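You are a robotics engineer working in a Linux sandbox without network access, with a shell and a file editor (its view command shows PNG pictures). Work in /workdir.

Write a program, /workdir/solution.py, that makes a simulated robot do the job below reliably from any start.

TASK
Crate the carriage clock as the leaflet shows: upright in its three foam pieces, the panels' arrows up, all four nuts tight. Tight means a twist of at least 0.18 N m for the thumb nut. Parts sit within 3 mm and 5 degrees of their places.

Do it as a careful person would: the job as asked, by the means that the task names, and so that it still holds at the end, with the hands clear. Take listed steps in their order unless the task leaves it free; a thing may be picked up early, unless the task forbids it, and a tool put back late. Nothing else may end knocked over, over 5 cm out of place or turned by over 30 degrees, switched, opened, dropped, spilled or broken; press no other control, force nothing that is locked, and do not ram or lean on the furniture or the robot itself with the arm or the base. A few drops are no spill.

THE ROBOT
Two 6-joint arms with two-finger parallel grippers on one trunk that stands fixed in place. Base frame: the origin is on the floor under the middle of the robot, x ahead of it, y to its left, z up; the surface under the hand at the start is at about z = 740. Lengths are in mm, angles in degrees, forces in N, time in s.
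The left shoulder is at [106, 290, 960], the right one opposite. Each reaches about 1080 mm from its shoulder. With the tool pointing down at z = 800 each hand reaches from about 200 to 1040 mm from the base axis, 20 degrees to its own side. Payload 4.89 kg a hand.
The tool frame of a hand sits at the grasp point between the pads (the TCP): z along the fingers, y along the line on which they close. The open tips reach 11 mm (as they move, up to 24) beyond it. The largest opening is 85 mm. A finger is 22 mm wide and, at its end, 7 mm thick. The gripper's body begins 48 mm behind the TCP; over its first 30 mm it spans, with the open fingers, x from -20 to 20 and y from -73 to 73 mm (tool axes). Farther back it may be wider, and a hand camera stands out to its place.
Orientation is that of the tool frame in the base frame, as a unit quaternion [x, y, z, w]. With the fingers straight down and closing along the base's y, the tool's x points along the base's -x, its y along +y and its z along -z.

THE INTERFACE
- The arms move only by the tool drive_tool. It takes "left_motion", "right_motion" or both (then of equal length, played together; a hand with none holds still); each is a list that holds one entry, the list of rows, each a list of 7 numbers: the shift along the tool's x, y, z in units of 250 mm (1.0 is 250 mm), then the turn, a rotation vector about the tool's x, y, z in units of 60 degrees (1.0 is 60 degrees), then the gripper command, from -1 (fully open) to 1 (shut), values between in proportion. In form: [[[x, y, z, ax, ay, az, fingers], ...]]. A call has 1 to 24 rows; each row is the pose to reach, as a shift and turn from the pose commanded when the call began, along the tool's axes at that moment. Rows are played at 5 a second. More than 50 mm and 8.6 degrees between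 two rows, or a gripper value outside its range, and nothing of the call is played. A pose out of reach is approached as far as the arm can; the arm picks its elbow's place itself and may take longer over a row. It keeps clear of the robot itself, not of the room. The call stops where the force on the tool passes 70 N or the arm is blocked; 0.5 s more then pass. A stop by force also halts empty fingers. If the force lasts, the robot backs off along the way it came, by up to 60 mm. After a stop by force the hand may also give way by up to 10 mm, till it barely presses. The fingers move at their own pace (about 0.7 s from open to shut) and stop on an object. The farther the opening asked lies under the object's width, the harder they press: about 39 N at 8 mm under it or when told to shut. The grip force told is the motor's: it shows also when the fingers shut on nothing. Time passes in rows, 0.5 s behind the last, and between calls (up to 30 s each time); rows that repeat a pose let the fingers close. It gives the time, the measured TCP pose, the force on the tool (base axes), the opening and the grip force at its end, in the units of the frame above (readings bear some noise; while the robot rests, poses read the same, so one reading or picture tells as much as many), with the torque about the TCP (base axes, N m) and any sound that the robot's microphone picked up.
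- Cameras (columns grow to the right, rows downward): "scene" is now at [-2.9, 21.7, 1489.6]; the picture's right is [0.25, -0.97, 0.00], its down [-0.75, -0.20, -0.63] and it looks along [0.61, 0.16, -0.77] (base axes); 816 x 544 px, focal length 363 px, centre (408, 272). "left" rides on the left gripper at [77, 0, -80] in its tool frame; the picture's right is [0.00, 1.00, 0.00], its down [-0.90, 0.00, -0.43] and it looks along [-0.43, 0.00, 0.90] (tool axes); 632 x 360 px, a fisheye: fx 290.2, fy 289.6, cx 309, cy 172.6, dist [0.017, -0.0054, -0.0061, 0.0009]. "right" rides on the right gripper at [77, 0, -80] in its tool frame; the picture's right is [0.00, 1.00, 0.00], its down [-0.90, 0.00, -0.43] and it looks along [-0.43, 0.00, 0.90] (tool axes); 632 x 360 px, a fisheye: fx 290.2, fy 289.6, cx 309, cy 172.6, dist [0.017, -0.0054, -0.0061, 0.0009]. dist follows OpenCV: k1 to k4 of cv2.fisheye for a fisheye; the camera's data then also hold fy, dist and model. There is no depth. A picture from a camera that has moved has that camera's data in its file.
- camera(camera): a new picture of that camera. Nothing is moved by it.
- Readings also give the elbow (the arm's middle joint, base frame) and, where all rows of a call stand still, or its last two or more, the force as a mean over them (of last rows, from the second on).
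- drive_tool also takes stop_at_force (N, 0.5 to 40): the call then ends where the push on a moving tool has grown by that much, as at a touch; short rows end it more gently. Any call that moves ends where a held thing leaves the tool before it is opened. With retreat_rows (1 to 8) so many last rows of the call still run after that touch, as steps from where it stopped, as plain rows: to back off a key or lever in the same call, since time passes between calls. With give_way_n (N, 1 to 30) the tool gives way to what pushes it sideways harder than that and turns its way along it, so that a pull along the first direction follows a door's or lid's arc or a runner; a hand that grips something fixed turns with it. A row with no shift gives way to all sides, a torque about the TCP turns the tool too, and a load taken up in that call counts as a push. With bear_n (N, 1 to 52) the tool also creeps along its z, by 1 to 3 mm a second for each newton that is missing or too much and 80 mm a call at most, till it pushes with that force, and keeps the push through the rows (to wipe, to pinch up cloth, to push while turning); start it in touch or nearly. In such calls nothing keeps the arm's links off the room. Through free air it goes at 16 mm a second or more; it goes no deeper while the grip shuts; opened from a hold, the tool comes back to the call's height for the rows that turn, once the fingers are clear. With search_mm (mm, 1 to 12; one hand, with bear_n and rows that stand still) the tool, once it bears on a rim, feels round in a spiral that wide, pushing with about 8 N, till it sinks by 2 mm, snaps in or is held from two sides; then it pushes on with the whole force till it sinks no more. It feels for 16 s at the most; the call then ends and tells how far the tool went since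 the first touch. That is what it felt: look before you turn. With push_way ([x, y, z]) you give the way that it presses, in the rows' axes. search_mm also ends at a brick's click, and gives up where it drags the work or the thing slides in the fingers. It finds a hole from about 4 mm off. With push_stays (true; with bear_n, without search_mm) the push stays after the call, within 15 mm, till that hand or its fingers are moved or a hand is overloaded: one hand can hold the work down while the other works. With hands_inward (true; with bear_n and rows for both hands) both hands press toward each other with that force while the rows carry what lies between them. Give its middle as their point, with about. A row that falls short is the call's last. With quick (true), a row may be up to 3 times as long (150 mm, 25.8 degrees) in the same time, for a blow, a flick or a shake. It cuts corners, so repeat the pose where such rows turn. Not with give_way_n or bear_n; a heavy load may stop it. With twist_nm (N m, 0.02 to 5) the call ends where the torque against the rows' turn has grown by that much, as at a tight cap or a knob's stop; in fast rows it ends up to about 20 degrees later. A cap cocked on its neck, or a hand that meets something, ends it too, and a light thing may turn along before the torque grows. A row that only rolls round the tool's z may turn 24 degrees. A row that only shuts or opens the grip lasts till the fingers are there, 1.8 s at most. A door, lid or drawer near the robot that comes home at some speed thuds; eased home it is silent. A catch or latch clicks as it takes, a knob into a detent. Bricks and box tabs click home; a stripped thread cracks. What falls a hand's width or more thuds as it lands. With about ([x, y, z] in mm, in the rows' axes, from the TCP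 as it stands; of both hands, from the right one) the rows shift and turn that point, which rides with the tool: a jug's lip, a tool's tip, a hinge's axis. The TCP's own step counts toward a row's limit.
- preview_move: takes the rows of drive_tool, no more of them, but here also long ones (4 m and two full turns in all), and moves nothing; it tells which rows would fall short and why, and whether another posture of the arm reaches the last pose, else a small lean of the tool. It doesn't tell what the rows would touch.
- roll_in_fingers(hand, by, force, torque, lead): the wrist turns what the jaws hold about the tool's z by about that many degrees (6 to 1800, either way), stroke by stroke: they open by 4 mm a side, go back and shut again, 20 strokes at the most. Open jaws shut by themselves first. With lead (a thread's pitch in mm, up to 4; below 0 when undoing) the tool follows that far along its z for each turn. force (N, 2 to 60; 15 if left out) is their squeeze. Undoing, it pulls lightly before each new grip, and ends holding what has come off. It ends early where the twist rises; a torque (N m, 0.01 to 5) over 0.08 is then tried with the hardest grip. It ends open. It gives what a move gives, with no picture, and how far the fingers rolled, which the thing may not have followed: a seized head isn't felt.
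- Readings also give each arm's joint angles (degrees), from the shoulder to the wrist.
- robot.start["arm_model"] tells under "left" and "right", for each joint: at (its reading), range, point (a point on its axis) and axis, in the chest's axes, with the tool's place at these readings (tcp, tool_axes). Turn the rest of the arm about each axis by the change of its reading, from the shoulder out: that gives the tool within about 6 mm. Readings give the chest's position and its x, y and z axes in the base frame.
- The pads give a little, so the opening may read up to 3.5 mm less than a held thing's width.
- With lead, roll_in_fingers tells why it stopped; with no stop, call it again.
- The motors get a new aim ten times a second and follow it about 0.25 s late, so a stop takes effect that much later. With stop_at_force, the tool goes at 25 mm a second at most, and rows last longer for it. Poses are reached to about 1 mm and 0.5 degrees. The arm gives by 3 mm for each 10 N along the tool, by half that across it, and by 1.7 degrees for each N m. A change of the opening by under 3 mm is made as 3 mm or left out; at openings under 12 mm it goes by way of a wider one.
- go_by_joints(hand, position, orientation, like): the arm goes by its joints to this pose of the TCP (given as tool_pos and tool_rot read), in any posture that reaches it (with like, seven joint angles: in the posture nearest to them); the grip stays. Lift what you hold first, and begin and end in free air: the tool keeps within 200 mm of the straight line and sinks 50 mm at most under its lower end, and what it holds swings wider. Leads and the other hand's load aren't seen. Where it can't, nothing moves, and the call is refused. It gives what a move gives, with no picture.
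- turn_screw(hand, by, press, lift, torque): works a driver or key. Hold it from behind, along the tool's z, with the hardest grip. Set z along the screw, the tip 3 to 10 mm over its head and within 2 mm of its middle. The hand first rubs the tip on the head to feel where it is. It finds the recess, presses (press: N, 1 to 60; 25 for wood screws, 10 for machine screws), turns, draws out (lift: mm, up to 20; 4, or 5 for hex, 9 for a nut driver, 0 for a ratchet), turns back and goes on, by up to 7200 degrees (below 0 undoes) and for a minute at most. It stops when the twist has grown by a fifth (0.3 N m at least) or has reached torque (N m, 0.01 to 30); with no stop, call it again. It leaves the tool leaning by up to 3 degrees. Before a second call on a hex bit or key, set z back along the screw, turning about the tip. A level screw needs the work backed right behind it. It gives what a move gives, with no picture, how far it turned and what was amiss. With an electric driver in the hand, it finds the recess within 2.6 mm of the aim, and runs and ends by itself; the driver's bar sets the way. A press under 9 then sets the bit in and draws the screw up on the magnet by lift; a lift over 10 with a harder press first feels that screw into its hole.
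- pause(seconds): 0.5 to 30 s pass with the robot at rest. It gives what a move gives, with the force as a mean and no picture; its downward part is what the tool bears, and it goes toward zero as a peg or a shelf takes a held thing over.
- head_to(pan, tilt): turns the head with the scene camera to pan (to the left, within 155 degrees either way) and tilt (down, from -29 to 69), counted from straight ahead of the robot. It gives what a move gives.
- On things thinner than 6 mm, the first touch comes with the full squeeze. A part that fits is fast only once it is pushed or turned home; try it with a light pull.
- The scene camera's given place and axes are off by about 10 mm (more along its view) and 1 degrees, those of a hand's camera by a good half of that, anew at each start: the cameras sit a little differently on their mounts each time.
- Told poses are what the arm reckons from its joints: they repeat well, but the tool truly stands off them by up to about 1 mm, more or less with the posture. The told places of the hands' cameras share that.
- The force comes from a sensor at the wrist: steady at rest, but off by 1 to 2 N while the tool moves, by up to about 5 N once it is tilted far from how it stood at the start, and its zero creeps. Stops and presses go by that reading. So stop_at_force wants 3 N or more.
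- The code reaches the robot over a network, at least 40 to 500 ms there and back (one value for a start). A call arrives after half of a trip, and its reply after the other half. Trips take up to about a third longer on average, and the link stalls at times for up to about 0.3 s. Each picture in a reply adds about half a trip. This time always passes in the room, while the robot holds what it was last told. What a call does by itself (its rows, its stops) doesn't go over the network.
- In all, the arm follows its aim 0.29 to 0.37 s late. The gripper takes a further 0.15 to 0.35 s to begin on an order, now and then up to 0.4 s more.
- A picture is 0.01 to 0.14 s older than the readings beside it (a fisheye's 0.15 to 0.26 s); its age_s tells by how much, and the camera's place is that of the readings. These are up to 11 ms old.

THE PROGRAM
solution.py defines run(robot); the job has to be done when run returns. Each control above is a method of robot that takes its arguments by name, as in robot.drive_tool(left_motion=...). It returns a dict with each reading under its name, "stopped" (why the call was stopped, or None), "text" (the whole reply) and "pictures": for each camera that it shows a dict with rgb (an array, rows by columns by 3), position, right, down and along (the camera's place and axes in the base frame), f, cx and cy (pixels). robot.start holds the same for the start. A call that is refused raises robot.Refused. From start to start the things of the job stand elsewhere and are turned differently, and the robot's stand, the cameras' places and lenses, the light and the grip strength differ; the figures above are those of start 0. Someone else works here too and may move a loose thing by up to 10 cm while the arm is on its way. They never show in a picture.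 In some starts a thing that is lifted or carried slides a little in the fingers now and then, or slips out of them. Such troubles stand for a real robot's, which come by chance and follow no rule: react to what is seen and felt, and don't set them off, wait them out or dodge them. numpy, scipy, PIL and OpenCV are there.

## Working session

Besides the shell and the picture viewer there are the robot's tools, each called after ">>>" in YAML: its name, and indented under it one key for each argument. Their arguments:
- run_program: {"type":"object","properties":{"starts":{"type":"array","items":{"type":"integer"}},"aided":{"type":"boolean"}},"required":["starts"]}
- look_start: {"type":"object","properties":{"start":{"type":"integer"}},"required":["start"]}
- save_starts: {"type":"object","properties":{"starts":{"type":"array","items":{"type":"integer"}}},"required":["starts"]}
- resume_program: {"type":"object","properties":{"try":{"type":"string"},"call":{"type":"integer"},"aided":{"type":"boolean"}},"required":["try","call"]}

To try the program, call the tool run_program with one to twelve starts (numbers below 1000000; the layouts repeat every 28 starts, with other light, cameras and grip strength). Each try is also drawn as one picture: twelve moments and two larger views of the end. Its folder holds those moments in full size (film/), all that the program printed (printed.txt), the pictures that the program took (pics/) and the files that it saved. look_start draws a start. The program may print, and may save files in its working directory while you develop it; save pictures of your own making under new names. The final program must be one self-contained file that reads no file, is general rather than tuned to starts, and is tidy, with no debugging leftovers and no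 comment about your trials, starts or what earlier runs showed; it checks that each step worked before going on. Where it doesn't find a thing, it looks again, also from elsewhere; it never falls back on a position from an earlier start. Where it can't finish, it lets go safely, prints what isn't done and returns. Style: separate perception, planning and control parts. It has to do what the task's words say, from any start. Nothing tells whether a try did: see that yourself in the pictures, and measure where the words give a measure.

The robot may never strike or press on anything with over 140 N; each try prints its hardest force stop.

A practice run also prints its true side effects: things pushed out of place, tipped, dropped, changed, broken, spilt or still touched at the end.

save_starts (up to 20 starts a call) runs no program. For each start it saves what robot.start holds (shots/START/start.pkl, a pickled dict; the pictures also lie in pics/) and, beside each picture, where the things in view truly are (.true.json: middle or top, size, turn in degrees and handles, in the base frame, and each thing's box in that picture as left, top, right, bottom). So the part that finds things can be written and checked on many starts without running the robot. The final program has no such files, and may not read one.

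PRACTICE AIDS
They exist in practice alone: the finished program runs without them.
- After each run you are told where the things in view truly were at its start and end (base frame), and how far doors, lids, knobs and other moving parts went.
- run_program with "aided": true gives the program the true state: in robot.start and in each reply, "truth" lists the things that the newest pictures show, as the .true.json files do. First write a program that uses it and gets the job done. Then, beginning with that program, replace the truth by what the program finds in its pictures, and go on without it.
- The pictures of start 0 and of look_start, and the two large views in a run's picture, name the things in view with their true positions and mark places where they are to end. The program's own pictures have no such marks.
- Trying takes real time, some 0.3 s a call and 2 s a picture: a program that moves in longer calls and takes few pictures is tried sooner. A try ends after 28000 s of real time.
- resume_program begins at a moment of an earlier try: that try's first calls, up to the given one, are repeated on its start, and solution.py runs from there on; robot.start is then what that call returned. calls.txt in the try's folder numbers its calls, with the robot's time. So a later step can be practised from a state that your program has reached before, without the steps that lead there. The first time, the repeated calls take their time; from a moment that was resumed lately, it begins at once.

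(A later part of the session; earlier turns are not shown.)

```bash
cd /workdir && cat src/a_geometry.py src/b_shapes.py src/c_camera.py
```

```text
import contextlib
import itertools
import math
from dataclasses import dataclass, replace
from functools import cached_property, lru_cache

import cv2
import numpy as np
from scipy import ndimage
from scipy.linalg import block_diag
from scipy.spatial import cKDTree
from scipy.spatial.transform import Rotation


# ======================================================================
# Geometry (mm and degrees; a pose is a 4 x 4 matrix)
# ======================================================================

UP = np.array([0.0, 0.0, 1.0])
DOWN = np.diag([-1.0, 1.0, -1.0])     # fingers down, camera on the robot's side


def unit(v):
    v = np.asarray(v, float)
    return v / np.maximum(np.linalg.norm(v, axis=-1, keepdims=True), 1e-9)


def spin(rotvec):
    """Rotation matrix of a rotation vector given in degrees."""
    return Rotation.from_rotvec(np.asarray(rotvec, float), degrees=True).as_matrix()


def rot_x(angle):
    c, s = math.cos(math.radians(angle)), math.sin(math.radians(angle))
    return np.array([[1.0, 0, 0], [0, c, -s], [0, s, c]])


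def rot_y(angle):
    c, s = math.cos(math.radians(angle)), math.sin(math.radians(angle))
    return np.array([[c, 0, s], [0, 1.0, 0], [-s, 0, c]])


def rot_z(angle):
    c, s = math.cos(math.radians(angle)), math.sin(math.radians(angle))
    return np.array([[c, -s, 0], [s, c, 0], [0, 0, 1.0]])


def rotvec_of(rot):
    return Rotation.from_matrix(rot[:3, :3]).as_rotvec(degrees=True)


def pose(position=(0, 0, 0), rot=None):
    T = np.eye(4)
    T[:3, 3] = position
    if rot is not None:
        T[:3, :3] = rot
    return T


def flat_pose(x, y, z, yaw=0.0):
    return pose((x, y, z), rot_z(yaw))


def inv(T):
    return pose(-T[:3, :3].T @ T[:3, 3], T[:3, :3].T)


def poses(positions, rots):
    """A stack of poses."""
    positions, rots = np.asarray(positions, float), np.asarray(rots, float)
    T = np.zeros(np.broadcast_shapes(positions.shape[:-1], rots.shape[:-2]) + (4, 4))
    T[..., :3, :3], T[..., :3, 3], T[..., 3, 3] = rots, positions, 1.0
    return T


def apply(T, points):
    return np.asarray(points, float) @ T[:3, :3].T + T[:3, 3]


def shifted(T, by):
    """The pose moved by a vector of the outer frame."""
    return pose(T[:3, 3] + np.asarray(by, float), T[:3, :3])


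def yaw_of(T):
    return math.degrees(math.atan2(T[1, 0], T[0, 0]))


def tilt_of(T):
    return math.degrees(math.acos(np.clip(T[2, 2], -1, 1)))


def wrap(angle, period=360.0):
    return (angle + period / 2) % period - period / 2


def gap(A, B):
    """Distance and angle between two poses."""
    return (float(np.linalg.norm(A[:3, 3] - B[:3, 3])),
            float(np.linalg.norm(rotvec_of(A[:3, :3].T @ B[:3, :3]))))


def blend(A, B, share):
    turn = rotvec_of(A[:3, :3].T @ B[:3, :3])
    return pose(A[:3, 3] + share * (B[:3, 3] - A[:3, 3]), A[:3, :3] @ spin(share * turn))


def frame_with_z(z, x_hint=(1.0, 0.0, 0.0)):
    """A rotation with the given z axis and its x axis nearest to the hint."""
    z = unit(z)
    x = np.asarray(x_hint, float) - z * np.dot(x_hint, z)
    if np.linalg.norm(x) < 1e-3:
        x = np.cross(z, (0.0, 1.0, 0.1))
    x = unit(x)
    return np.column_stack([x, np.cross(z, x), z])


def box_distance(points, boxes):
    """Distance of each point to the nearest of some axis-aligned boxes, negative inside."""
    middle, half = boxes.mean(1), (boxes[:, 1] - boxes[:, 0]) / 2
    x, y, z = (np.abs(points[:, k] - middle[:, k, None]) - half[:, k, None] for k in range(3))
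    outside = np.sqrt(np.maximum(x, 0) ** 2 + np.maximum(y, 0) ** 2 + np.maximum(z, 0) ** 2)
    return (outside + np.minimum(np.maximum(np.maximum(x, y), z), 0)).min(0)


def grown(boxes, margin):
    return boxes + np.array([[-margin], [margin]])


def within(points, bounds, margin):
    """Which points lie in a box, or within a margin of it."""
    inside = (points > bounds[0] - margin) & (points < bounds[1] + margin)
    return inside[:, 0] & inside[:, 1] & inside[:, 2]


def grid_points(*axes):
    return np.stack(np.meshgrid(*axes, indexing="ij"), -1).reshape(-1, len(axes))


def lean_of(tool):
    """The rotation vector that leans a tool from straight down to where it points."""
    axis = np.cross(-UP, tool[:3, 2])
    return unit(axis) * math.degrees(math.acos(np.clip(-tool[2, 2], -1, 1)))


def heading_of(tool):
    """A tool's turn about its own axis, counted like a yaw: 0 with the camera on the robot's side."""
    return yaw_of(spin(-lean_of(tool)) @ tool[:3, :3] @ DOWN)


def tool_pose(position, heading=0.0, lean=(0.0, 0.0, 0.0)):
    return pose(position, spin(lean) @ rot_z(heading) @ DOWN)


def backed(tool, distance):
    """A tool pose drawn back along the fingers."""
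    return tool @ pose((0.0, 0.0, -distance))
from a_geometry import *


# ======================================================================
# Shapes of the parts and of the hand
# ======================================================================

class Shape:
    """A rigid shape made of blocks (x0, x1, y0, y1, z0, z1), less some cut-outs.

    It holds boxes that hide things, solids for clearance tests, and points along its
    edges for matching with pictures. Rings (x, y, z, radius, facing) are circular edges
    of a face that looks up (1) or down (-1), a hole's with a negative radius;
    rods (x, y, z0, z1, radius) are upright cylinders, seen by their outline.
    Points lie a step apart, but no edge has fewer than least.
    """

    def __init__(self, blocks=(), cuts=(), rings=(), rods=(), extras=(), step=3.0, least=2):
        self.boxes = np.zeros((0, 2, 3))
        self.ridges = []          # straight convex edges: both ends and the normal of one face
        self._rows = []
        if len(blocks):
            self._add_blocks(np.reshape(blocks, (-1, 3, 2)), np.reshape(cuts, (-1, 3, 2)), step, least)
        for x, y, z, radius, facing in rings:
            for a in np.linspace(0, 2 * np.pi, int(max(12, 7 * radius / step)), endpoint=False):
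                c, s = math.cos(a), math.sin(a)
                wall = (c, s, 0) if radius > 0 else facing * UP
                self._add_point((x + radius * c, y + radius * s, z), (-s, c, 0), facing * UP, wall, (99, 99), 0)
        for x, y, z0, z1, radius in rods:
            for z, side in itertools.product(np.arange(z0 + 1, z1, step), (-radius, radius)):
                self._add_point((x, y, z), UP, 0 * UP, 0 * UP, (99, 99), side)
        rows = np.array(self._rows)
        self.points, self.tangents = rows[:, 0:3], rows[:, 3:6]
        self.normals = rows[:, 6:12].reshape(-1, 2, 3)
        self.face_widths, self.bulge = rows[:, 12:14], rows[:, 14]
        self.samples = np.random.default_rng(0).permutation(np.flatnonzero(self.bulge == 0))
        self.solids = np.concatenate([self.boxes, np.reshape(extras, (-1, 3, 2)).transpose(0, 2, 1)])
        self.screens = self.boxes if len(blocks) else self.solids
        self.bounds = np.array([self.solids[:, 0].min(0), self.solids[:, 1].max(0)])
        self.corners = grid_points(*self.bounds.T)
        self.hull = np.concatenate([grid_points(*box.T) for box in self.solids])
        self.centre = self.bounds.mean(0)
        self.radius = float(np.linalg.norm(self.bounds[1] - self.centre))
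        inner = (self.points - 2.5 * self.normals.sum(1))[self.samples]
        self.inner = inner[box_distance(inner, self.solids) < 0]

    def _add_point(self, point, tangent, normal_a, normal_b, widths, bulge):
        self._rows.append([*point, *tangent, *normal_a, *normal_b, *widths, bulge])

    def _add_blocks(self, blocks, cuts, step, least):
        planes = [np.unique(np.concatenate([blocks[:, k].ravel(), cuts[:, k].ravel()])) for k in range(3)]
        middles = np.stack(np.meshgrid(*[(p[1:] + p[:-1]) / 2 for p in planes], indexing="ij"), -1)

        def covered(boxes):
            inside = (middles[..., None, :] > boxes[:, :, 0]) & (middles[..., None, :] < boxes[:, :, 1])
            return inside.all(-1).any(-1)

        full = covered(blocks) & ~covered(cuts)
        self.boxes = self._merge_cells(full.copy(), planes)
        for axis in range(3):
            order = [axis, (axis + 1) % 3, (axis + 2) % 3]
            self._add_edges(np.pad(full, 1).transpose(order), [planes[k] for k in order], np.eye(3)[order], step, least)

    @staticmethod
    def _merge_cells(left, planes):
        boxes = []
        while left.any():
            lo = np.argwhere(left)[0]
            hi = lo + 1
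            for axis in range(3):
                while hi[axis] < left.shape[axis]:
                    wider = hi + np.eye(3, dtype=int)[axis]
                    if not left[tuple(map(slice, lo, wider))].all():
                        break
                    hi = wider
            left[tuple(map(slice, lo, hi))] = False
            boxes.append([[planes[k][end[k]] for k in range(3)] for end in (lo, hi)])
        return np.array(boxes, float)

    def _add_edges(self, full, planes, axes, step, least):
        """Edges along axes[0] lie where one or three of the four cells round a grid line are solid."""
        for j, k in itertools.product(range(len(planes[1])), range(len(planes[2]))):
            around = full[1:-1, j:j + 2, k:k + 2]
            start = 0
            for pattern, run in itertools.groupby(map(tuple, around.reshape(-1, 4))):
                first, start = start, start + len(list(run))
                if sum(pattern) not in (1, 3):
                    continue
                convex = sum(pattern) == 1
                a, b = divmod(pattern.index(convex), 2)
                sign = -1 if convex else 1
                normals = sign * (2 * a - 1) * axes[1], sign * (2 * b - 1) * axes[2]
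                cells = full[first + 1]
                widths = (self._face_width(cells[j] != cells[j + 1], planes[2], k, b),
                          self._face_width(cells[:, k] != cells[:, k + 1], planes[1], j, a))
                lo, hi = planes[0][first], planes[0][start]
                if convex:
                    self.ridges.append([np.array([t, planes[1][j], planes[2][k]]) @ axes for t in (lo, hi)] + [normals[0]])
                count = int(max(least, round((hi - lo) / step)))
                for t in np.linspace(lo, hi, 2 * count + 1)[1::2]:
                    point = np.array([t, planes[1][j], planes[2][k]]) @ axes
                    self._add_point(point, axes[0], *normals, widths, 0)

    @staticmethod
    def _face_width(is_face, plane, index, upward):
        end = index
        while is_face[end + upward]:
            end += 1 if upward else -1
        return abs(plane[end] - plane[index])


def block(length, width, z0, z1, x=0.0, y=0.0):
    return (x - length / 2, x + length / 2, y - width / 2, y + width / 2, z0, z1)


TABLE_Z = 740.0
CORNERS = [(-1, -1), (1, -1), (1, 1), (-1, 1)]
ROD_OFFSET = 68.0
ROD_XY = [(ROD_OFFSET * a, ROD_OFFSET * b) for a, b in CORNERS]
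DECK_Z = 26.0
ROD_TOP_Z = 172.0
NUT_HEIGHT = 16.0


def foam(height, cuts):
    notches = [block(23, 23, 0, height, 63 * a, 63 * b) for a, b in CORNERS]
    return Shape([block(126, 126, 0, height)], notches + cuts)


# Each part has its origin in the middle of its underside (a post: in its middle).
SHAPES = {
    "base": Shape([block(170, 170, 16, DECK_Z)]
                  + [block(40, 40, 0, 16, 64 * a, 64 * b) for a, b in CORNERS]
                  + [block(104, 10, DECK_Z, 34, y=79 * a) for a in (-1, 1)]
                  + [block(10, 104, DECK_Z, 34, x=79 * a) for a in (-1, 1)],
                  rings=[(x, y, ROD_TOP_Z, -2.8, 1) for x, y in ROD_XY],
                  rods=[(x, y, DECK_Z + 10, ROD_TOP_Z - 3, 2.8) for x, y in ROD_XY],
                  extras=[block(6, 6, DECK_Z, ROD_TOP_Z, x, y) for x, y in ROD_XY]),
    "cradle": foam(34, [block(51, 51, 12, 34)]),
    "collar": foam(54, [block(51, 51, 0, 54)]),
    "pad": foam(20, [block(30, 36, 0, 20, x=30 * a) for a in (-1, 1)]),
    "clock": Shape([block(47, 47, 0.9, 6), block(44.6, 44.6, 6, 62.5), block(47, 47, 62.5, 66.8)],
                   extras=[block(44, 44, 0, 1), block(30, 6, 66.8, 75)]),
    "post": Shape([block(30, 30, -55, 55)],
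                  [block(8, 8, -55, 55), block(12, 8, -55, 55, x=15), block(8, 12, -55, 55, y=15)]),
    "panel": Shape([block(116, 6, 0, 109)]),
    "top": Shape([block(170, 170, 0, 6), block(90, 18, 6, 20)], rings=[(x, y, 6, -4.2, 1) for x, y in ROD_XY]),
    "bar": Shape([block(170, 24, 0, 12)], rings=[(ROD_OFFSET * a, 0, 12, -4.2, 1) for a in (-1, 1)]),
    "nut": Shape(rings=[(0, 0, NUT_HEIGHT, 13.6, 1), (0, 0, NUT_HEIGHT, -3.0, 1), (0, 0, 5, 13.6, -1),
                        (0, 0, 0, 8.5, -1), (0, 0, 0, -3.0, -1)],
                 rods=[(0, 0, 6, NUT_HEIGHT, 13.6), (0, 0, 0, 4, 8.5)],
                 extras=[block(*size, 5, NUT_HEIGHT) for size in ((26, 7), (23, 13), (13, 23), (7, 26))]
                 + [block(12, 12, 0, 5)], step=2.5),
    "pegboard": Shape([block(110, 110, 0, 8)], extras=[block(6, 6, 8, 26, 34 * a, 34 * b) for a, b in CORNERS]),
    "rack": Shape([block(150, 150, 0, 6)]),
}
# A held panel is seen edge on, so that only its short edges tell where it is.
HELD_SHAPES = {"panel": Shape([block(116, 6, 0, 109)], least=14)}
END_OVER_END = pose(rot=rot_z(90) @ rot_x(180))     # leaves a post looking the same


def tip_reach(opening):
    """How far the finger tips reach beyond the TCP; they swing on a four-bar linkage."""
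    return -32.6 + math.sqrt(57.15 ** 2 - (min(opening, 86) / 2 - 5.2) ** 2)


def both_fingers(blocks):
    return blocks + [(x0, x1, -y1, -y0, z0, z1) for x0, x1, y0, y1, z0, z1 in blocks]


@lru_cache(maxsize=None)
def hand_shape(opening):
    """Fingers, links, body and camera in the tool frame, for an opening in whole mm."""
    half, tip = opening / 2, tip_reach(opening)
    links = [(-11, 11, half, half + 7.5, tip - 42, tip),
             (-11, 11, half, half + 14, tip - 44, tip - 9),
             (-14, 14, half, half + 31, tip - 62, tip - 44),
             (-19, 19, min(half + 2, 20), (half + 104) / 2, -70, tip - 58),
             (-19, 19, 0, 73, -105, -66)]
    body = [block(40, 50, -105, -48), block(76, 44, -190, -100), block(44, 76, -190, -100),
            block(62, 62, -190, -100), (-56, -30, -16, 16, -125, -87),
            (30, 64, -6, 6, -134, -108), (62, 100, -15, 15, -125, -88)]
    return Shape(both_fingers(links) + body, step=5.0)


def pad_shape(opening):
    """The two grey finger pads as the hand's own camera sees them."""
    half, tip = opening / 2, tip_reach(opening)
    return Shape(both_fingers([(-10.8, 10.8, half + 0.1, half + 6.9, tip - 38.2, tip - 3.4)]), step=1.5)


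@dataclass(eq=False)
class Body:
    """A shape at a pose T: in the base frame, in the frame of the body it sits on, or in a hand's tool frame."""
    kind: str
    T: np.ndarray
    on_hand: bool = False
    shape: Shape = None
    sits_on: object = None
    seat: np.ndarray = None       # where it belongs on that body
    support: float = 0.0
    only_in: object = None

    def __post_init__(self):
        self.shape = self.shape or SHAPES[self.kind]
< truncated lines 363-476 >
...  boxes = hand_shape(round(self.opening)).boxes
        return boxes[boxes[:, 1, 2] > -80]

    @cached_property
    def tints(self):
        logs = np.log(cv2.GaussianBlur(self.rgb, (3, 3), 0).astype(np.float32) + 12)
        return np.dstack([logs[..., 0] - logs[..., 1], logs[..., 2] - logs[..., 1], logs.mean(2)])

    def mask(self, colour):
        if colour not in self._masks:
            low, high = np.transpose(COLOURS[colour]) + self.mount.tint
            self._masks[colour] = cv2.inRange(self.tints, low, high) > 0
        return self._masks[colour]

    @cached_property
    def edge_maps(self):
        """For eight directions: how near each pixel is to a colour edge of that direction (0 to 255)."""
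        smooth = cv2.GaussianBlur(np.sqrt(self.rgb.astype(np.float32) + 20) * 24, (0, 0), 1.0)
        dx, dy = cv2.Sobel(smooth, cv2.CV_32F, 1, 0), cv2.Sobel(smooth, cv2.CV_32F, 0, 1)
        xx, yy, xy = (dx * dx).sum(2), (dy * dy).sum(2), (dx * dy).sum(2)
        across, strength = 0.5 * np.arctan2(2 * xy, xx - yy), np.sqrt(np.hypot(xx - yy, 2 * xy))
        edges = cv2.Canny(*[(strength * f(across)).astype(np.int16) for f in (np.cos, np.sin)], 25, 50, L2gradient=True)
        maps = []
        for k in range(8):
            along = (edges > 0) & (np.abs(wrap(np.degrees(across) + 90 - 22.5 * k, 180)) < 20)
            distance = cv2.distanceTransform((~along).astype(np.uint8), cv2.DIST_L2, 3)
            maps.append((255 / (1 + (distance / 2.0) ** 2)).astype(np.uint8))
        return np.array(maps)

    @cached_property
    def clear(self):
        """Mask of the pixels that are neither outside the lens's circle nor covered by the fingers."""
        width, height = self.lens.size
        pixels = grid_points(np.arange(0, height, 4) + 1.5, np.arange(0, width, 4) + 1.5)[:, ::-1]
        eye = self.mount.T[:3, 3]
        far = eye + 250 * self.lens.rays(pixels) @ self.mount.T[:3, :3].T
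        free = self.lens.covers(pixels, 2) & ~rays_blocked(far, eye, grown(self.finger_boxes, 1.0))
        return np.kron(free.reshape(-(-height // 4), -1), np.ones((4, 4), bool))[:height, :width]

    def project(self, points):
        camera = self.camera.astype(points.dtype)
        return self.lens.project((points - camera[:3, 3]) @ camera[:3, :3])

    def cells(self, pixels):
        """Row and column indices of pixel positions; those beyond the picture fall on its rim."""
        return tuple(np.clip(np.rint(pixels[..., k]).astype(int), 0, self.lens.size[k] - 1) for k in (1, 0))

    def edge_nearness(self, pixels, along):
        direction = np.rint(np.arctan2(along[..., 1], along[..., 0]) * (8 / np.pi)).astype(int) % 8
        return self.edge_maps[(direction, *self.cells(pixels))] / np.float32(255)

    def hits_plane(self, pixels, z):
        camera = self.camera
        rays = self.lens.rays(pixels) @ camera[:3, :3].T
        return camera[:3, 3] + rays * ((z - camera[2, 3]) / np.minimum(rays[..., 2:], -1e-3))


def sample(image, pixels):
    """Bilinear look-up of an image at an array of pixel positions."""
    flat = np.asarray(pixels, np.float32).reshape(-1, 2)
    padded = np.resize(flat, (max(1, -(-len(flat) // 1024)), 1024, 2))
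    values = cv2.remap(image, padded, None, cv2.INTER_LINEAR, borderMode=cv2.BORDER_REPLICATE)
    return values.reshape(-1, *image.shape[2:])[:len(flat)].reshape(*pixels.shape[:-1], *image.shape[2:])


def rays_blocked(starts, eye, boxes, skip=1.5):
    """Which of the lines from the starts to the eye pass through any of the boxes."""
    way = (eye - starts).astype(np.float32)
    length = np.linalg.norm(way, axis=1, keepdims=True)
    slope = length / np.where(np.abs(way) < 1e-4, 1e-4, way)
    starts, boxes = starts.astype(np.float32), boxes.astype(np.float32)
    near, far = np.float32(skip), length
    for k in range(3):
        a = (boxes[:, 0, k] - starts[:, k, None]) * slope[:, k, None]
        b = (boxes[:, 1, k] - starts[:, k, None]) * slope[:, k, None]
        near, far = np.maximum(near, np.minimum(a, b)), np.minimum(far, np.maximum(a, b))
    return (near < far).any(1)


def hidden(points, view, bodies, fingers=None):
    """Which points the view cannot see for the bodies and, if a margin is given for them, its own fingers."""
    eye = view.camera[:3, 3]
    blocked = np.zeros(len(points), bool)
    if not len(points):
        return blocked
    middle = points.mean(0)
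    way, reach = middle - eye, np.linalg.norm(points - middle, axis=1).max()
    screens = [] if fingers is None else [(view.tool, grown(view.finger_boxes, fingers))]
    for body in bodies:
        T = body.pose_in(view)
        offset = apply(T, body.shape.centre) - eye
        along = np.clip(offset @ way / (way @ way), 0, 1)
        if np.linalg.norm(offset - along * way) < body.shape.radius + reach * along + 5:
            screens.append((T, body.shape.screens))
    for T, boxes in screens:
        back = inv(T)
        blocked |= rays_blocked(apply(back, points), apply(back, eye), boxes)
    return blocked


def visible_edges(body, view, others, spacing=2.5):
    """Edge points of a body that a view shows well: indices, places, pixels and pixel normals."""
    shape, T, eye = body.shape, body.pose_in(view), view.camera[:3, 3]
    sight = apply(inv(T), eye) - shape.points
    distance = np.linalg.norm(sight, axis=1)
    sight /= distance[:, None]
    scale = view.lens.focal[0] / distance
    facing = np.einsum("nij,nj->ni", shape.normals, sight)
    thin = (facing.min(1) > 0) & ((facing * shape.face_widths).min(1) * scale < 3.0)
    across = np.cross(shape.tangents, sight)
    usable = ((facing.max(1) > 0.03) | (shape.bulge != 0)) & ~thin & (np.linalg.norm(across, axis=1) > 0.25)
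    index = np.flatnonzero(usable)
    index = index[::max(1, int(spacing / (3.0 * scale.mean())))]
    local = shape.points[index] + shape.bulge[index, None] * unit(across[index])
    points = apply(T, local)
    pixels = view.project(points)
    keep = view.lens.covers(pixels)
    probes = apply(T, local + 0.4 * shape.normals[index].sum(1))[keep]
    screens = [body] + [other for other in others if other is not body]
    keep[keep] = ~hidden(probes, view, screens, {"fingers": None, "panel": 1.0 - 1.3 * body.on_hand}.get(body.kind, 1.0))
    index, points, pixels = index[keep], points[keep], pixels[keep]
    along = unit(view.project(points + 0.5 * shape.tangents[index] @ T[:3, :3].T) - pixels)
    return index, points, pixels, along[:, ::-1] * (-1, 1)


def find_steps(view, pixels, normals, reach):
    """The three best colour steps across each edge point: offsets (pixels) and strengths."""
    offsets = np.arange(-reach - 2, reach + 2.1, 0.5)
    lines = pixels[:, None] + offsets[:, None] * normals[:, None]
    along = (normals[:, ::-1] * (-1, 1))[:, None]
    strips = [sample(view.rgb, lines + t * along).astype(np.float32) for t in (-1.3, 0.0, 1.3)]
    profile = (strips[0] + strips[1] + strips[2]) / 3
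    slope = np.linalg.norm(ndimage.gaussian_filter1d(profile, 1.3, axis=1, order=1), axis=2) * 2
    sideways = np.linalg.norm(ndimage.gaussian_filter1d(strips[2] - strips[0], 1.3, axis=1), axis=2) / 2.6
    before, middle, after = slope[:, 2:-4], slope[:, 3:-3], slope[:, 4:-2]
    strength = (middle - 1.2 * sideways[:, 3:-3]) / np.sqrt((profile[:, 3:-3].mean(2) + 25) / 150)
    strength = np.where((middle > before) & (middle >= after), np.maximum(strength, 0), 0)
    fine = offsets[3:-3] + 0.25 * (after - before) / np.maximum(2 * middle - before - after, 1e-3)
    best = np.argsort(-strength * np.exp(-0.5 * (offsets[3:-3] / (reach + 1)) ** 2), axis=1)[:, :3]
    return np.take_along_axis(fine, best, 1), np.take_along_axis(strength, best, 1)


def step_weight(strength):
    return strength ** 2 / (strength ** 2 + 6.0 ** 2)


@dataclass
class EdgeMatch:
    """Colour steps found near the edges of one body in one view."""
    body: Body
    view: View
    index: np.ndarray
    points: np.ndarray
    gradient: np.ndarray     # pixels across the edge for each mm that its point moves
    offsets: np.ndarray
    strengths: np.ndarray

    def agreement(self, tolerance=1.0):
        return (step_weight(self.strengths) * np.exp(-0.5 * (self.offsets / tolerance) ** 2)).max(1)


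def match_edges(body, view, others, reach):
    index, points, pixels, normals = visible_edges(body, view, others)
    if len(index) < 3:
        return None
    moved = view.project(points[:, None] + 0.1 * np.eye(3))
    gradient = np.einsum("nkj,nj->nk", moved - pixels[:, None], normals) / 0.1
    return EdgeMatch(body, view, index, points, gradient, *find_steps(view, pixels, normals, reach))


def twist_pose(twist):
    return pose(twist[:3], spin(twist[3:]))


def twist_between(A, B):
    D = inv(A) @ B
    return np.concatenate([D[:3, 3], rotvec_of(D)])


def twist_rows(T, points, gradient):
    """How pixel offsets change with a small shift (mm) and turn (degrees) of the frame T."""
    local = gradient @ T[:3, :3]
    return np.hstack([local, np.radians(np.cross(apply(inv(T), points), local))])


# How far a pose is expected to lie from its first guess: x, y, z (mm), then turns (degrees).
RESTING = (30, 30, 0.5, 0.05, 0.05, 20)
FREE = (20, 20, 20, 20, 20, 20)
MOUNT_SPREAD = (5, 5, 5, 1, 1, 1)
ARM_SPREAD = (0.25, 0.25, 0.25, 0.03, 0.03, 0.03)


def fit(free, views, others=(), fixed=(), reaches=(8, 5, 3, 2), arm_spread=None):
    """Move bodies and mounts until the bodies' edges lie on colour steps in the views.

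    free maps each body or mount to its expected spread (or covariance). Fixed bodies are matched but stay;
    the others only hide things. With arm_spread each view's pose may give a little, too.
    Sets each body's support: the share of its visible edges that the pictures confirm.
    """
    free = dict(free)
    bodies = [b for b in free if isinstance(b, Body)] + list(fixed)
    screens = bodies + [b for b in others if b not in bodies]
    if arm_spread is not None:
        free.update({view: arm_spread for view in views})
    name = {item: "tool" if isinstance(item, View) else "T" for item in free}
    guess = {item: getattr(item, name[item]).copy() for item in free}
    column = {item: 6 * k for k, item in enumerate(free)}
    stiffness = block_diag(*[np.linalg.inv(np.diag(np.square(s, dtype=float)) if np.ndim(s) == 1 else s)
                             for s in free.values()])

    def matches_at(reach):
        pairs = [(b, v) for v in views for b in bodies if b.only_in in (None, v)]
        return [m for m in (match_edges(b, v, screens, reach) for b, v in pairs) if m]

    for reach in reaches:
        terms = []
        for m in matches_at(reach):
            frames = [(m.body, m.body.pose_in(m.view), 1), (m.view.mount, m.view.camera, -1)]
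            if not m.body.on_hand:
                frames.append((m.view, m.view.tool, -1))
            if m.body.sits_on:
                frames.append((m.body.sits_on, m.body.sits_on.T, 1))
            frames = [f for f in frames if f[0] in free]
            if frames:
                terms.append((m, np.concatenate([column[item] + np.arange(6) for item, _, _ in frames]),
                              np.hstack([sign * twist_rows(T, m.points, m.gradient) for _, T, sign in frames])))
        away = np.concatenate([twist_between(guess[item], getattr(item, name[item])) for item in free])
        step = np.zeros(len(away))
        for scale in np.geomspace(0.7 * reach, max(0.6, 0.2 * reach), 4):
            H, b = stiffness.copy(), -stiffness @ away
            for m, columns, J in terms:
                misfit = (m.offsets - (J @ step[columns])[:, None]) / scale
                weights = step_weight(m.strengths) * np.exp(-0.5 * misfit ** 2)
                pick = np.arange(len(J)), weights.argmax(1)
                weighted = J.T * weights[pick]
                H[np.ix_(columns, columns)] += weighted @ J
                b[columns] += weighted @ m.offsets[pick]
            step = np.linalg.solve(H, b)
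        for item, k in column.items():
            setattr(item, name[item], getattr(item, name[item]) @ twist_pose(step[k:k + 6]))

    matches = matches_at(2)
    for body in bodies:
        votes = np.concatenate([m.agreement() for m in matches if m.body is body] + [np.zeros(5)])
        body.support = float(votes.mean())
    return matches


def edge_votes(shape, candidates, view, count=48, mask=None):
    """For a stack of poses: summed edge nearness of the edge points that face a view, and their number."""
    pick = shape.samples[:count]
    local = (inv(view.camera) @ candidates).astype(np.float32)
    turn = local[:, :3, :3].transpose(0, 2, 1)
    points = shape.points[pick].astype(np.float32) @ turn + local[:, None, :3, 3]
    facing = np.zeros(points.shape[:2], bool)
    for side in range(2):
        facing |= np.einsum("npk,npk->np", shape.normals[pick, side].astype(np.float32) @ turn, points) < 0
    pixels = view.lens.project(points)
    along = view.lens.project(points + shape.tangents[pick].astype(np.float32) @ turn) - pixels
    seen = facing & (view.clear if mask is None else mask)[view.cells(pixels)]
    return (view.edge_nearness(pixels, along) * seen).sum(1), seen.sum(1)


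def colour_share(points, views, colour):
    """For each set of points in a stack: how often the views show them in a colour, of the times they can."""
    hits, seen = 0, 1e-3
    for view in views:
        cells = view.cells(view.project(points.astype(np.float32)))
        hits = hits + (view.mask(colour)[cells] & view.clear[cells]).sum(-1)
        seen = seen + view.clear[cells].sum(-1)
    return hits / seen


def calibrate_tint(views):
    """The commonest light tint under the cameras is the bench mat's."""
    tints = []
    for view in views:
        spots = grid_points(np.arange(480, 680, 8.0), view.camera[1, 3] + np.arange(-250, 250, 8.0), [TABLE_Z])
        cells = view.cells(view.project(spots))
        tints.append(view.tints[cells][view.clear[cells]])
    tints = np.vstack(tints)
    levels = np.arange(-0.3, 0.2, 0.01)
    counts = ndimage.gaussian_filter(np.histogram2d(*tints[tints[:, 2] > 4.4, :2].T, levels)[0], 2)
    views[0].mount.tint[:2] = levels[list(np.unravel_index(counts.argmax(), counts.shape))] + 0.005


def calibrate_on_fingers(views):
    """Set the mount of one hand's camera so that the finger pads fall on their pictures."""
    mount = views[0].mount
    pads = [Body("fingers", pose(), True, pad_shape(view.opening), only_in=view) for view in views]
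    shifts = grid_points(np.arange(-12, 12.1, 1.5), np.arange(-12, 12.1, 1.5), np.arange(-18, 18.1, 2))
    shifts = shifts @ mount.T[:3, :3].T
    votes = sum(edge_votes(pad.shape, view.tool @ poses(-shifts, np.eye(3)), view, 80, np.ones_like(view.clear))[0]
                for pad, view in zip(pads, views))
    mount.T = shifted(mount.T, shifts[votes.argmax()])
    fit({mount: MOUNT_SPREAD}, views, fixed=pads, reaches=(6, 4, 3, 2))
    for view in views:
        del view.clear
    return pads
```

```bash
cd /workdir && sed -n 222,235p src/b_shapes.py; sed -n 1,105p src/c_camera.py; cat src/d_finding.py
```

```text
def clearance(shape, T, bodies, enough=12.0):
    """The least gap between a shape at a pose and some bodies, negative where they overlap."""
    least = enough
    for body in bodies:
        if np.linalg.norm(apply(T, shape.centre) - body.centre) > shape.radius + body.shape.radius + enough:
            continue
        between = inv(body.world) @ T
        for a, b, D in ((shape, body.shape, between), (body.shape, shape, inv(between))):
            points = apply(D, a.points)
            points = points[within(points, b.bounds, max(least, 0.0))]
            if len(points):
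                least = min(least, float(box_distance(points, b.solids).min()))
    return least
from b_shapes import *


# ======================================================================
# Perception: hand cameras and the fitting of shapes to their pictures
# ======================================================================

NOMINAL_MOUNT = pose((77.0, 0.0, -80.0), rot_z(90) @ rot_x(-25.55))

# Ranges of log red/green and log blue/green, both counted from the bench mat's, and of log brightness.
COLOURS = {
    "mat": ((-0.06, 0.06), (-0.06, 0.06), (4.2, 6.0)),
    "plywood": ((0.05, 0.55), (-0.65, -0.13), (3.0, 6.0)),
    "pine": ((0.20, 0.75), (-0.95, -0.33), (2.9, 6.0)),
    "mahogany": ((0.22, 0.65), (-0.52, -0.06), (3.4, 5.3)),
    "brass": ((-0.02, 0.60), (-1.70, -0.45), (3.0, 6.0)),
    "pink": ((0.16, 0.55), (0.00, 0.26), (4.3, 6.0)),
    "white": ((-0.01, 0.22), (-0.10, 0.12), (4.3, 6.0)),
    "paper": ((-0.05, 0.30), (-0.30, 0.12), (4.2, 6.0)),
    "black": ((-0.10, 0.20), (-0.08, 0.20), (2.4, 4.5)),
    "red": ((0.70, 3.00), (-0.40, 0.35), (2.8, 6.0)),
}


class Lens:
    """Projection of a pinhole or fisheye camera, from the data of one of its pictures."""

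    def __init__(self, picture):
        self.focal = np.array([picture["f"], picture.get("fy", picture["f"])], float)
        self.middle = np.array([picture["cx"], picture["cy"]], float)
        self.fisheye = picture.get("model") == "fisheye"
        self.dist = np.resize(np.append(picture.get("dist", []), np.zeros(4)), 4)
        self.size = np.array(picture["rgb"].shape[1::-1])

    def _radius(self, angle):
        if not self.fisheye:
            return np.tan(np.minimum(angle, 1.5))
        k, t = self.dist.tolist(), angle * angle
        return angle * (1 + t * (k[0] + t * (k[1] + t * (k[2] + t * k[3]))))

    def project(self, local):
        r = np.hypot(local[..., 0], local[..., 1]) + 1e-6
        scale = self._radius(np.minimum(np.arctan2(r, local[..., 2]), 1.5)) / r
        return local[..., :2] * scale[..., None] * self.focal.astype(local.dtype) + self.middle.astype(local.dtype)

    def rays(self, pixels):
        d = (np.asarray(pixels, float) - self.middle) / self.focal
        r = np.linalg.norm(d, axis=-1, keepdims=True) + 1e-9
        angles = np.linspace(0, 1.45, 400)
        angle = np.interp(r, self._radius(angles), angles)
        return np.concatenate([d / r * np.sin(angle), np.cos(angle)], -1)

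    def covers(self, pixels, margin=4):
        inside = ((pixels > margin) & (pixels < self.size - 1 - margin)).all(-1)
        return inside & (np.linalg.norm((pixels - self.middle) / self.focal, axis=-1) < 1.04)


class Mount:
    """Where a camera truly sits on its hand, and the tint in which it shows the bench mat."""

    def __init__(self):
        self.T = NOMINAL_MOUNT.copy()
        self.tint = np.zeros(3)


class View:
    """One picture of a hand camera, with the pose and opening of that hand."""

    def __init__(self, picture, mount, tool, opening):
        self.rgb = np.ascontiguousarray(picture["rgb"][..., :3], np.uint8)
        self.lens = Lens(picture)
        self.mount = mount
        self.opening = opening
        self._masks = {}
        left, _, right = np.linalg.svd(np.column_stack([picture[k] for k in ("right", "down", "along")]))
        self.tool = pose(tool[:3, 3], left @ right @ NOMINAL_MOUNT[:3, :3].T)

    @property
    def camera(self):
        return self.tool @ self.mount.T

    @cached_property
    def finger_boxes(self):
        boxes = hand_shape(round(self.opening)).boxes
        return boxes[boxes[:, 1, 2] > -80]

    @cached_property
    def tints(self):
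        logs = np.log(cv2.GaussianBlur(self.rgb, (3, 3), 0).astype(np.float32) + 12)
        return np.dstack([logs[..., 0] - logs[..., 1], logs[..., 2] - logs[..., 1], logs.mean(2)])

    def mask(self, colour):
        if colour not in self._masks:
            low, high = np.transpose(COLOURS[colour]) + self.mount.tint
            self._masks[colour] = cv2.inRange(self.tints, low, high) > 0
        return self._masks[colour]

    @cached_property
    def edge_maps(self):
        """For eight directions: how near each pixel is to a colour edge of that direction (0 to 255)."""
        smooth = cv2.GaussianBlur(np.sqrt(self.rgb.astype(np.float32) + 20) * 24, (0, 0), 1.0)
        dx, dy = cv2.Sobel(smooth, cv2.CV_32F, 1, 0), cv2.Sobel(smooth, cv2.CV_32F, 0, 1)
        xx, yy, xy = (dx * dx).sum(2), (dy * dy).sum(2), (dx * dy).sum(2)
        across, strength = 0.5 * np.arctan2(2 * xy, xx - yy), np.sqrt(np.hypot(xx - yy, 2 * xy))
        edges = cv2.Canny(*[(strength * f(across)).astype(np.int16) for f in (np.cos, np.sin)], 25, 50, L2gradient=True)
from c_camera import *


# ======================================================================
# Perception: finding the parts
# ======================================================================

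def picture_lines(view):
    """The straight edges in a picture, as pairs of rays in the camera's frame."""
    focal, middle = view.lens.focal[0], np.array([440.0, 250.0])
    flat = grid_points(np.arange(2 * middle[1]), np.arange(2 * middle[0]))[:, ::-1] - middle
    source = view.lens.project(np.column_stack([flat, np.full(len(flat), focal)]).astype(np.float32))
    straight = cv2.remap(view.rgb, source.reshape(int(2 * middle[1]), -1, 2), None, cv2.INTER_LINEAR)
    detector = cv2.createLineSegmentDetector()
    found = [detector.detect((np.sqrt(straight[..., k] + 12.0) * 15.5).astype(np.uint8))[0] for k in (0, 2)]
    ends = np.concatenate([f.reshape(-1, 2, 2) for f in found if f is not None] + [np.zeros((0, 2, 2))]) - middle
    rays = unit(np.concatenate([ends, np.full((len(ends), 2, 1), focal)], 2))
    long = np.linalg.norm(rays[:, 0] - rays[:, 1], axis=1) * focal > 12
    return rays[long & view.clear[view.cells(view.lens.project(rays.mean(1)))]]


def points_along(lines, count):
    shares = np.linspace(0, 1, 2 * count + 1)[1::2, None]
    return lines[:, :1] * (1 - shares) + lines[:, 1:] * shares


def line_votes(lines, views):
    """How many of the views show an edge along each line in space."""
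    points = points_along(lines.astype(np.float32), 6)
    votes = np.zeros(len(lines))
    for view in views:
        pixels = view.project(points)
        nearness = view.edge_nearness(pixels, np.gradient(pixels, axis=1)) * view.clear[view.cells(pixels)]
        votes += np.clip(2.5 * nearness.mean(1) - 1, 0, 1)
    return votes


def space_lines(views):
    """Straight edges over the bench, as pairs of points: each is cut by two views and confirmed by more."""
    eyes = np.array([view.camera[:3, 3] for view in views])
    rays = [picture_lines(view) @ view.camera[:3, :3].T for view in views]
    normals = [unit(np.cross(r[:, 0], r[:, 1])) for r in rays]
    found = []
    for a, eye in enumerate(eyes):
        near = np.argsort(np.linalg.norm(eyes - eye, axis=1))[1:10]
        lines, owners = [np.zeros((0, 2, 3))], [np.zeros(0, int)]
        for b in near[:5]:
            slopes = np.einsum("aek,bk->abe", rays[a], normals[b])
            ranges = (normals[b] @ (eyes[b] - eye))[:, None] / np.where(np.abs(slopes) > 0.06, slopes, np.inf)
            heights = eye[2] + ranges * rays[a][:, None, :, 2]
            i, j = np.nonzero(((ranges > 100) & (ranges < 800) & (heights > TABLE_Z - 6)).all(2))
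            cut = eye + ranges[i, j, :, None] * rays[a][i]
            way = rays[b][j, 1] - rays[b][j, 0]
            shares = np.einsum("nek,nk->ne", unit(cut - eyes[b]) - rays[b][j, :1], way) / (way * way).sum(1)[:, None]
            overlap = np.diff(np.clip(shares, 0, 1))[:, 0] > 0.4 * np.maximum(np.ptp(shares, axis=1), 1)
            lines.append(cut[overlap])
            owners.append(i[overlap])
        lines, owners = np.concatenate(lines), np.concatenate(owners)
        votes = line_votes(lines, [views[b] for b in near])
        order = np.argsort(-votes)
        best = order[np.unique(owners[order], return_index=True)[1]]
        found += [(votes[k], lines[k]) for k in best if votes[k] > min(2.4, 0.7 * len(near))]
    lines = np.array([line for _, line in sorted(found, key=lambda f: -f[0])]).reshape(-1, 2, 3)
    return lines[distinct(np.hstack([lines.mean(1), np.abs(lines[:, 1] - lines[:, 0]) / 2]), 3.0)]


def distinct(points, radius):
    """Indices of the points that have no earlier one within a radius."""
    pairs = cKDTree(points).query_pairs(radius, output_type="ndarray")
    return np.setdiff1d(np.arange(len(points)), pairs[:, 1])


@dataclass
class Look:
    """How a kind of thing looks, how many there are, and on what heights over the bench it is kept."""
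    count: int
    colour: str
    rests: tuple = (0.0,)
    spread: tuple = RESTING
    mark: tuple = None       # a box that is white on one side only: the dial, the label
    doubt: float = 0.03      # how much merit a wrong pose can gain from reflections and shadows


LOOKS = {
    "base": Look(1, "plywood"),
    "cradle": Look(1, "black"),
    "collar": Look(1, "white"),
    "pad": Look(1, "pink"),
    "clock": Look(1, "brass", mark=block(24, 0, 26, 50, y=-22.5), doubt=0.12),
    "top": Look(1, "plywood", mark=block(76, 30, 6, 6, y=-32)),
    "bar": Look(2, "mahogany"),
    "post": Look(4, "pine", (0.0, 8.0)),
    "panel": Look(4, "plywood", (6.0,), (8, 8, 0.7, 4, 0.5, 5)),
    "rack": Look(1, "plywood"),
    "pegboard": Look(1, "plywood"),
    "nut": Look(4, "red", doubt=0.07),
}
LIKELY, SURE = 0.45, 0.58      # merits of a find


def frames_along(ways, hints):
    """Rotations with their x along the ways and their y nearest to the hints."""
    x = unit(ways)
    y = unit(hints - x * (x * hints).sum(-1, keepdims=True))
    return np.stack([x, y, np.cross(x, y)], -1)


def place_all(stack, points):
    return points @ stack[:, :3, :3].transpose(0, 2, 1) + stack[:, None, :3, 3]


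def guesses_on_lines(shape, lines, roll_step):
    """Poses that lay an edge of a shape along a line, from one of its ends."""
    ridges = np.array(shape.ridges)
    ridges = np.concatenate([ridges, ridges[:, [1, 0, 2]]])
    lines = np.concatenate([lines, lines[:, ::-1]])
    sizes, lengths = (np.linalg.norm(a[:, 1] - a[:, 0], axis=1) for a in (ridges, lines))
    i, j = np.nonzero((sizes > 22) & (lengths[:, None] > 0.45 * sizes) & (lengths[:, None] < sizes + 8))
    ours = frames_along(ridges[:, 1] - ridges[:, 0], ridges[:, 2]).transpose(0, 2, 1)
    theirs = frames_along(lines[:, 1] - lines[:, 0], np.array([0.01, 0.0, 1.0]))
    for roll in range(0, 360, roll_step):
        rots = (theirs @ rot_x(roll))[i] @ ours[j]
        yield poses(lines[i, 0] - np.einsum("nab,nb->na", rots, ridges[j, 0]), rots)


def guesses_for_nuts(views, highest):
    """Poses of a nut, flat and tipped, wherever the views agree on red."""
    eyes = np.array([view.camera[:3, 3] for view in views])
    spots = [np.zeros((0, 3))]
    for view in views:
        pixels = np.argwhere(cv2.erode((view.mask("red") & view.clear).astype(np.uint8), np.ones((5, 5))))[::5, ::-1]
        spots += [view.hits_plane(pixels, z) for z in np.arange(TABLE_Z + 7, highest + 15, 7)]
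    spots = np.unique(np.rint(np.concatenate(spots) / 3.5), axis=0) * 3.5
    spots = spots[np.linalg.norm(spots[:, None, :2] - eyes[:, :2], axis=2).min(1) < 300]
    spots = spots[colour_share(spots[:, None] + grid_points((-5, 5), (-5, 5), (0,)), views, "red") > 0.6]
    for tip, heading in [(0, 0)] + list(itertools.product(range(25, 180, 22), range(0, 360, 30))):
        rot = rot_z(heading) @ rot_y(tip)
        yield poses(spots - rot @ SHAPES["nut"].centre, rot)


def heights_of(shape, stack):
    """How far a shape's lowest corner lies over the bench in each pose."""
    return (stack[:, 2, :3] @ shape.hull.T).min(1) + stack[:, 2, 3] - TABLE_Z


def is_upright(T):
    return T[..., 2, 2] > math.cos(math.radians(8))


def set_down(kind, stack):
    """Poses that are nearly those of a thing as it is kept, made so exactly; and which these are."""
    shape, rests = SHAPES[kind], np.array(LOOKS[kind].rests)
    if kind == "post":
        stack = np.where(stack[:, 2:3, 2:3] < 0, stack @ END_OVER_END, stack)
    misfit = stack[:, 2, 3, None] + shape.bounds[0, 2] - TABLE_Z - rests
    kept = is_upright(stack) & (np.abs(misfit).min(1) < 9)
    level = stack.copy()
    level[:, :3, :3] = frames_along(stack[:, :3, 0] * (1, 1, 0), np.cross(UP, stack[:, :3, 0]))
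    level[:, :3, 3] += (stack[:, :3, :3] - level[:, :3, :3]) @ (shape.bounds[1] * UP)
    level[:, 2, 3] = TABLE_Z + rests[np.abs(misfit).argmin(1)] - shape.bounds[0, 2]
    return np.where(kept[:, None, None], level, stack), kept


def inside_share(points, bodies, margin):
    """For each set of points in a stack: the share that lies in the bodies, or within a margin of them."""
    flat = points.reshape(-1, 3)
    inside = np.zeros(len(flat), bool)
    for body in bodies:
        local = apply(inv(body.world), flat)
        near = within(local, body.shape.bounds, margin)
        inside[near] |= box_distance(local[near], body.shape.solids) < margin
    return inside.reshape(points.shape[:-1]).mean(-1)


def mean_edge_votes(shape, stack, views, count=48):
    votes, seen = np.zeros(len(stack)), np.full(len(stack), count / 2)
    for view in views:
        near = np.linalg.norm(stack[:, :2, 3] - view.camera[:2, 3], axis=1) < 340
        more = edge_votes(shape, stack[near], view, count)
        votes[near] += more[0]
        seen[near] += more[1]
    return votes / seen


def climb(body, views, spread, rounds=(1.0, 0.6, 0.3), count=300, riders=()):
    """Move a body to the pose with the most edge votes among random ones around it, ever nearer."""
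    random = np.random.default_rng(1)
    pivot = pose(body.shape.centre)
    shapes = [(body.shape, pose())] + [(rider.shape, rider.T) for rider in riders]
    for scale in rounds:
        twists = random.normal(size=(count, 6)) * spread * scale * (np.arange(count) > 0)[:, None]
        moves = pivot @ poses(twists[:, :3], spin(twists[:, 3:])) @ inv(pivot)
        votes = sum(edge_votes(shape, body.pose_in(view) @ moves @ T, view, 90)[0]
                    for view in views for shape, T in shapes)
        body.T = body.T @ moves[votes.argmax()]


def best_views(body, views, count):
    """The nearest of the views that show most of a body."""
    def worth(view):
        shown = view.clear[view.cells(view.project(apply(body.world, body.shape.inner[:20])))].mean()
        return shown / np.linalg.norm(body.centre - view.camera[:3, 3])
    return sorted(views, key=worth, reverse=True)[:count]


def shown_share(body, view, others):
    """How much of a body a view should show."""
    points = apply(body.world, body.shape.inner[:30])
    others = [other for other in others if other is not body]
    return (view.clear[view.cells(view.project(points))] & ~hidden(points, view, others)).mean()


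def seen_share(points, colour, views, others):
    """Like colour_share for one set of points, without those that other bodies hide."""
    hits, seen = 0, 3
    for view in views:
        cells = view.cells(view.project(points))
        shown = view.clear[cells] & ~hidden(points, view, others)
        hits, seen = hits + (view.mask(colour)[cells] & shown).sum(), seen + shown.sum()
    return hits / seen


def merit(body, views, others, colour_needed=0.77):
    """How well edges and colour speak for a body that was just fitted."""
    points = apply(body.pose_in(views[0]), body.shape.inner[:60])
    others = [other for other in others if other is not body]
    return body.support * min(1.0, seen_share(points, LOOKS[body.kind].colour, views, others) / colour_needed)


def groove_contrast(post, views):
    """How much a standing post's upper end differs, where its two grooves should be, from the wood beside them."""
    top = post.shape.bounds[1, 2] * np.sign(post.T[2, 2])
    spots = apply(post.T, [[(12, aside, top) for aside in (0, -8, 8)], [(aside, 12, top) for aside in (0, -8, 8)]])
    tints = np.array([sample(view.tints, view.project(spots)) for view in views])
    return np.abs(tints[:, :, :1] - tints[:, :, 1:]).sum(-1).min(-1).sum(-1).mean()


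def turn_right_way(body, views, others, handicap=0.0):
    """Of the quarter turns about a body's own axis, take the one that its grooves or marks speak for."""
    mark = LOOKS[body.kind].mark
    if body.kind != "post" and not mark:
        return
    others = [other for other in others if other is not body]
    turns = [Body(body.kind, body.world @ pose(rot=rot_z(turn))) for turn in range(0, 360, 90)]
    worth = []
    for turned in turns:
        fit({}, views, others, [turned], reaches=())
        worth.append(turned.support - handicap * bool(worth))
        if mark:
            spots = apply(turned.T, grid_points(*[np.linspace(*ends, 4) for ends in np.reshape(mark, (3, 2))]))
            plain = seen_share(spots, LOOKS[body.kind].colour, views, others + [turned])
            worth[-1] += seen_share(spots, "paper", views, others + [turned]) - plain
        elif abs(turned.T[2, 2]) > 0.9:
            worth[-1] += 0.05 * groove_contrast(turned, views)
    best = int(np.argmax(worth))
    body.T, body.support = body.T @ pose(rot=rot_z(90 * best)), turns[best].support


class Finder:
    """Finds things in a set of views."""

    def __init__(self, views):
        self.views = views
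        self.lines = space_lines(views)

    def guesses(self, kind, known, anyhow):
        """Likely poses, the best first: as things are kept, or lying anyhow and anywhere."""
        shape, colour = SHAPES[kind], LOOKS[kind].colour
        highest = 190 if anyhow else 20
        tumbles = anyhow or kind in ("post", "nut")
        if kind == "nut":
            stacks = guesses_for_nuts(self.views, TABLE_Z + highest)
        else:
            points = points_along(self.lines, 4)
            around = points[:, None] + grid_points((-4, 4), (-4, 4), (0,))[:, None]
            fresh = inside_share(points, known, 3.0) < 0.7
            fresh &= colour_share(around, self.views, colour).max(1) > 0.4
            stacks = guesses_on_lines(shape, self.lines[fresh], 15 if tumbles else 90)
        likely = []
        for stack in stacks:
            stack, kept = set_down(kind, stack)
            heights = heights_of(shape, stack)
            stack = stack[kept | tumbles & (heights > -5) & (heights < highest)]
            likely.append(stack)
        stack = np.concatenate(likely)
        stack = stack[np.unique(np.rint(self.signature(shape, stack) / 3), axis=0, return_index=True)[1]]
        worth = mean_edge_votes(shape, stack, self.views, 16)
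        stack = stack[np.argsort(-worth)[:6000]]
        points = place_all(stack, shape.inner[:16])
        worth = mean_edge_votes(shape, stack, self.views, 64) * colour_share(points, self.views, colour) ** 0.5
        stack = stack[np.argsort(-worth * (inside_share(points, known, -1.0) < 0.2))[:1500]]
        return stack[distinct(self.signature(shape, stack), 5.0)]

    @staticmethod
    def signature(shape, stack):
        """Numbers that are alike for poses that fill the same room."""
        arms = stack[:, :3, :3] * (shape.bounds[1] - shape.centre)
        spread = (arms @ arms.transpose(0, 2, 1))[:, [0, 1, 2, 0, 0, 1], [0, 1, 2, 1, 2, 2]] / shape.radius
        twist = (np.abs(arms[:, :2]).sum(2) if shape.ridges else np.zeros((len(stack), 0)))
        return np.hstack([place_all(stack, shape.centre[None])[:, 0], spread, twist])

    def settle(self, body, known, colour_needed=0.77):
        """Fit a guess to the views; tells its merit."""
        views = best_views(body, self.views, 6)
        for reaches in ((5, 3), (3, 2)):
            level, kept = set_down(body.kind, body.T[None])
            body.T = level[0]
            spread = LOOKS[body.kind].spread if kept[0] else FREE
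            if reaches[0] > 3:
                climb(body, views, np.minimum(spread, (4, 4, 4, 3, 3, 3)))
            else:
                turn_right_way(body, views, known)
            fit({body: spread}, views, known, reaches=reaches)
        return merit(body, views, known, colour_needed)

    def find(self, kind, count, known, least, anyhow=False):
        """Up to so many bodies of a kind that are not among the known ones and have some merit."""
        tried = []

        def clashes(body, bodies):
            return inside_share(apply(body.T, body.shape.inner[:40])[None], bodies, 0.5)[0] > 0.25

        for T in self.guesses(kind, known, anyhow):
            sure = [body for worth, body in tried if worth > SURE]
            if len(sure) >= count and len(tried) > count + 1 or len(tried) > 8 + 3 * count:
                break
            body = Body(kind, T)
            if not clashes(body, sure):
                tried.append((self.settle(body, known + sure), body))
        found = []
        self.tried = tried  # dev
        for worth, body in sorted(tried, key=lambda t: -t[0]):
            if worth > least and len(found) < count and not clashes(body, known + found):
                found.append(body)
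                body.worth = worth  # dev
        return found

    def add_missing(self, bodies, kinds, least, anyhow=False):
        """Add to a list of bodies what it lacks of some kinds."""
        for kind in kinds:
            lacking = LOOKS[kind].count - sum(body.kind == kind for body in bodies)
            if lacking > 0:
                bodies += self.find(kind, lacking, bodies, least, anyhow)
```

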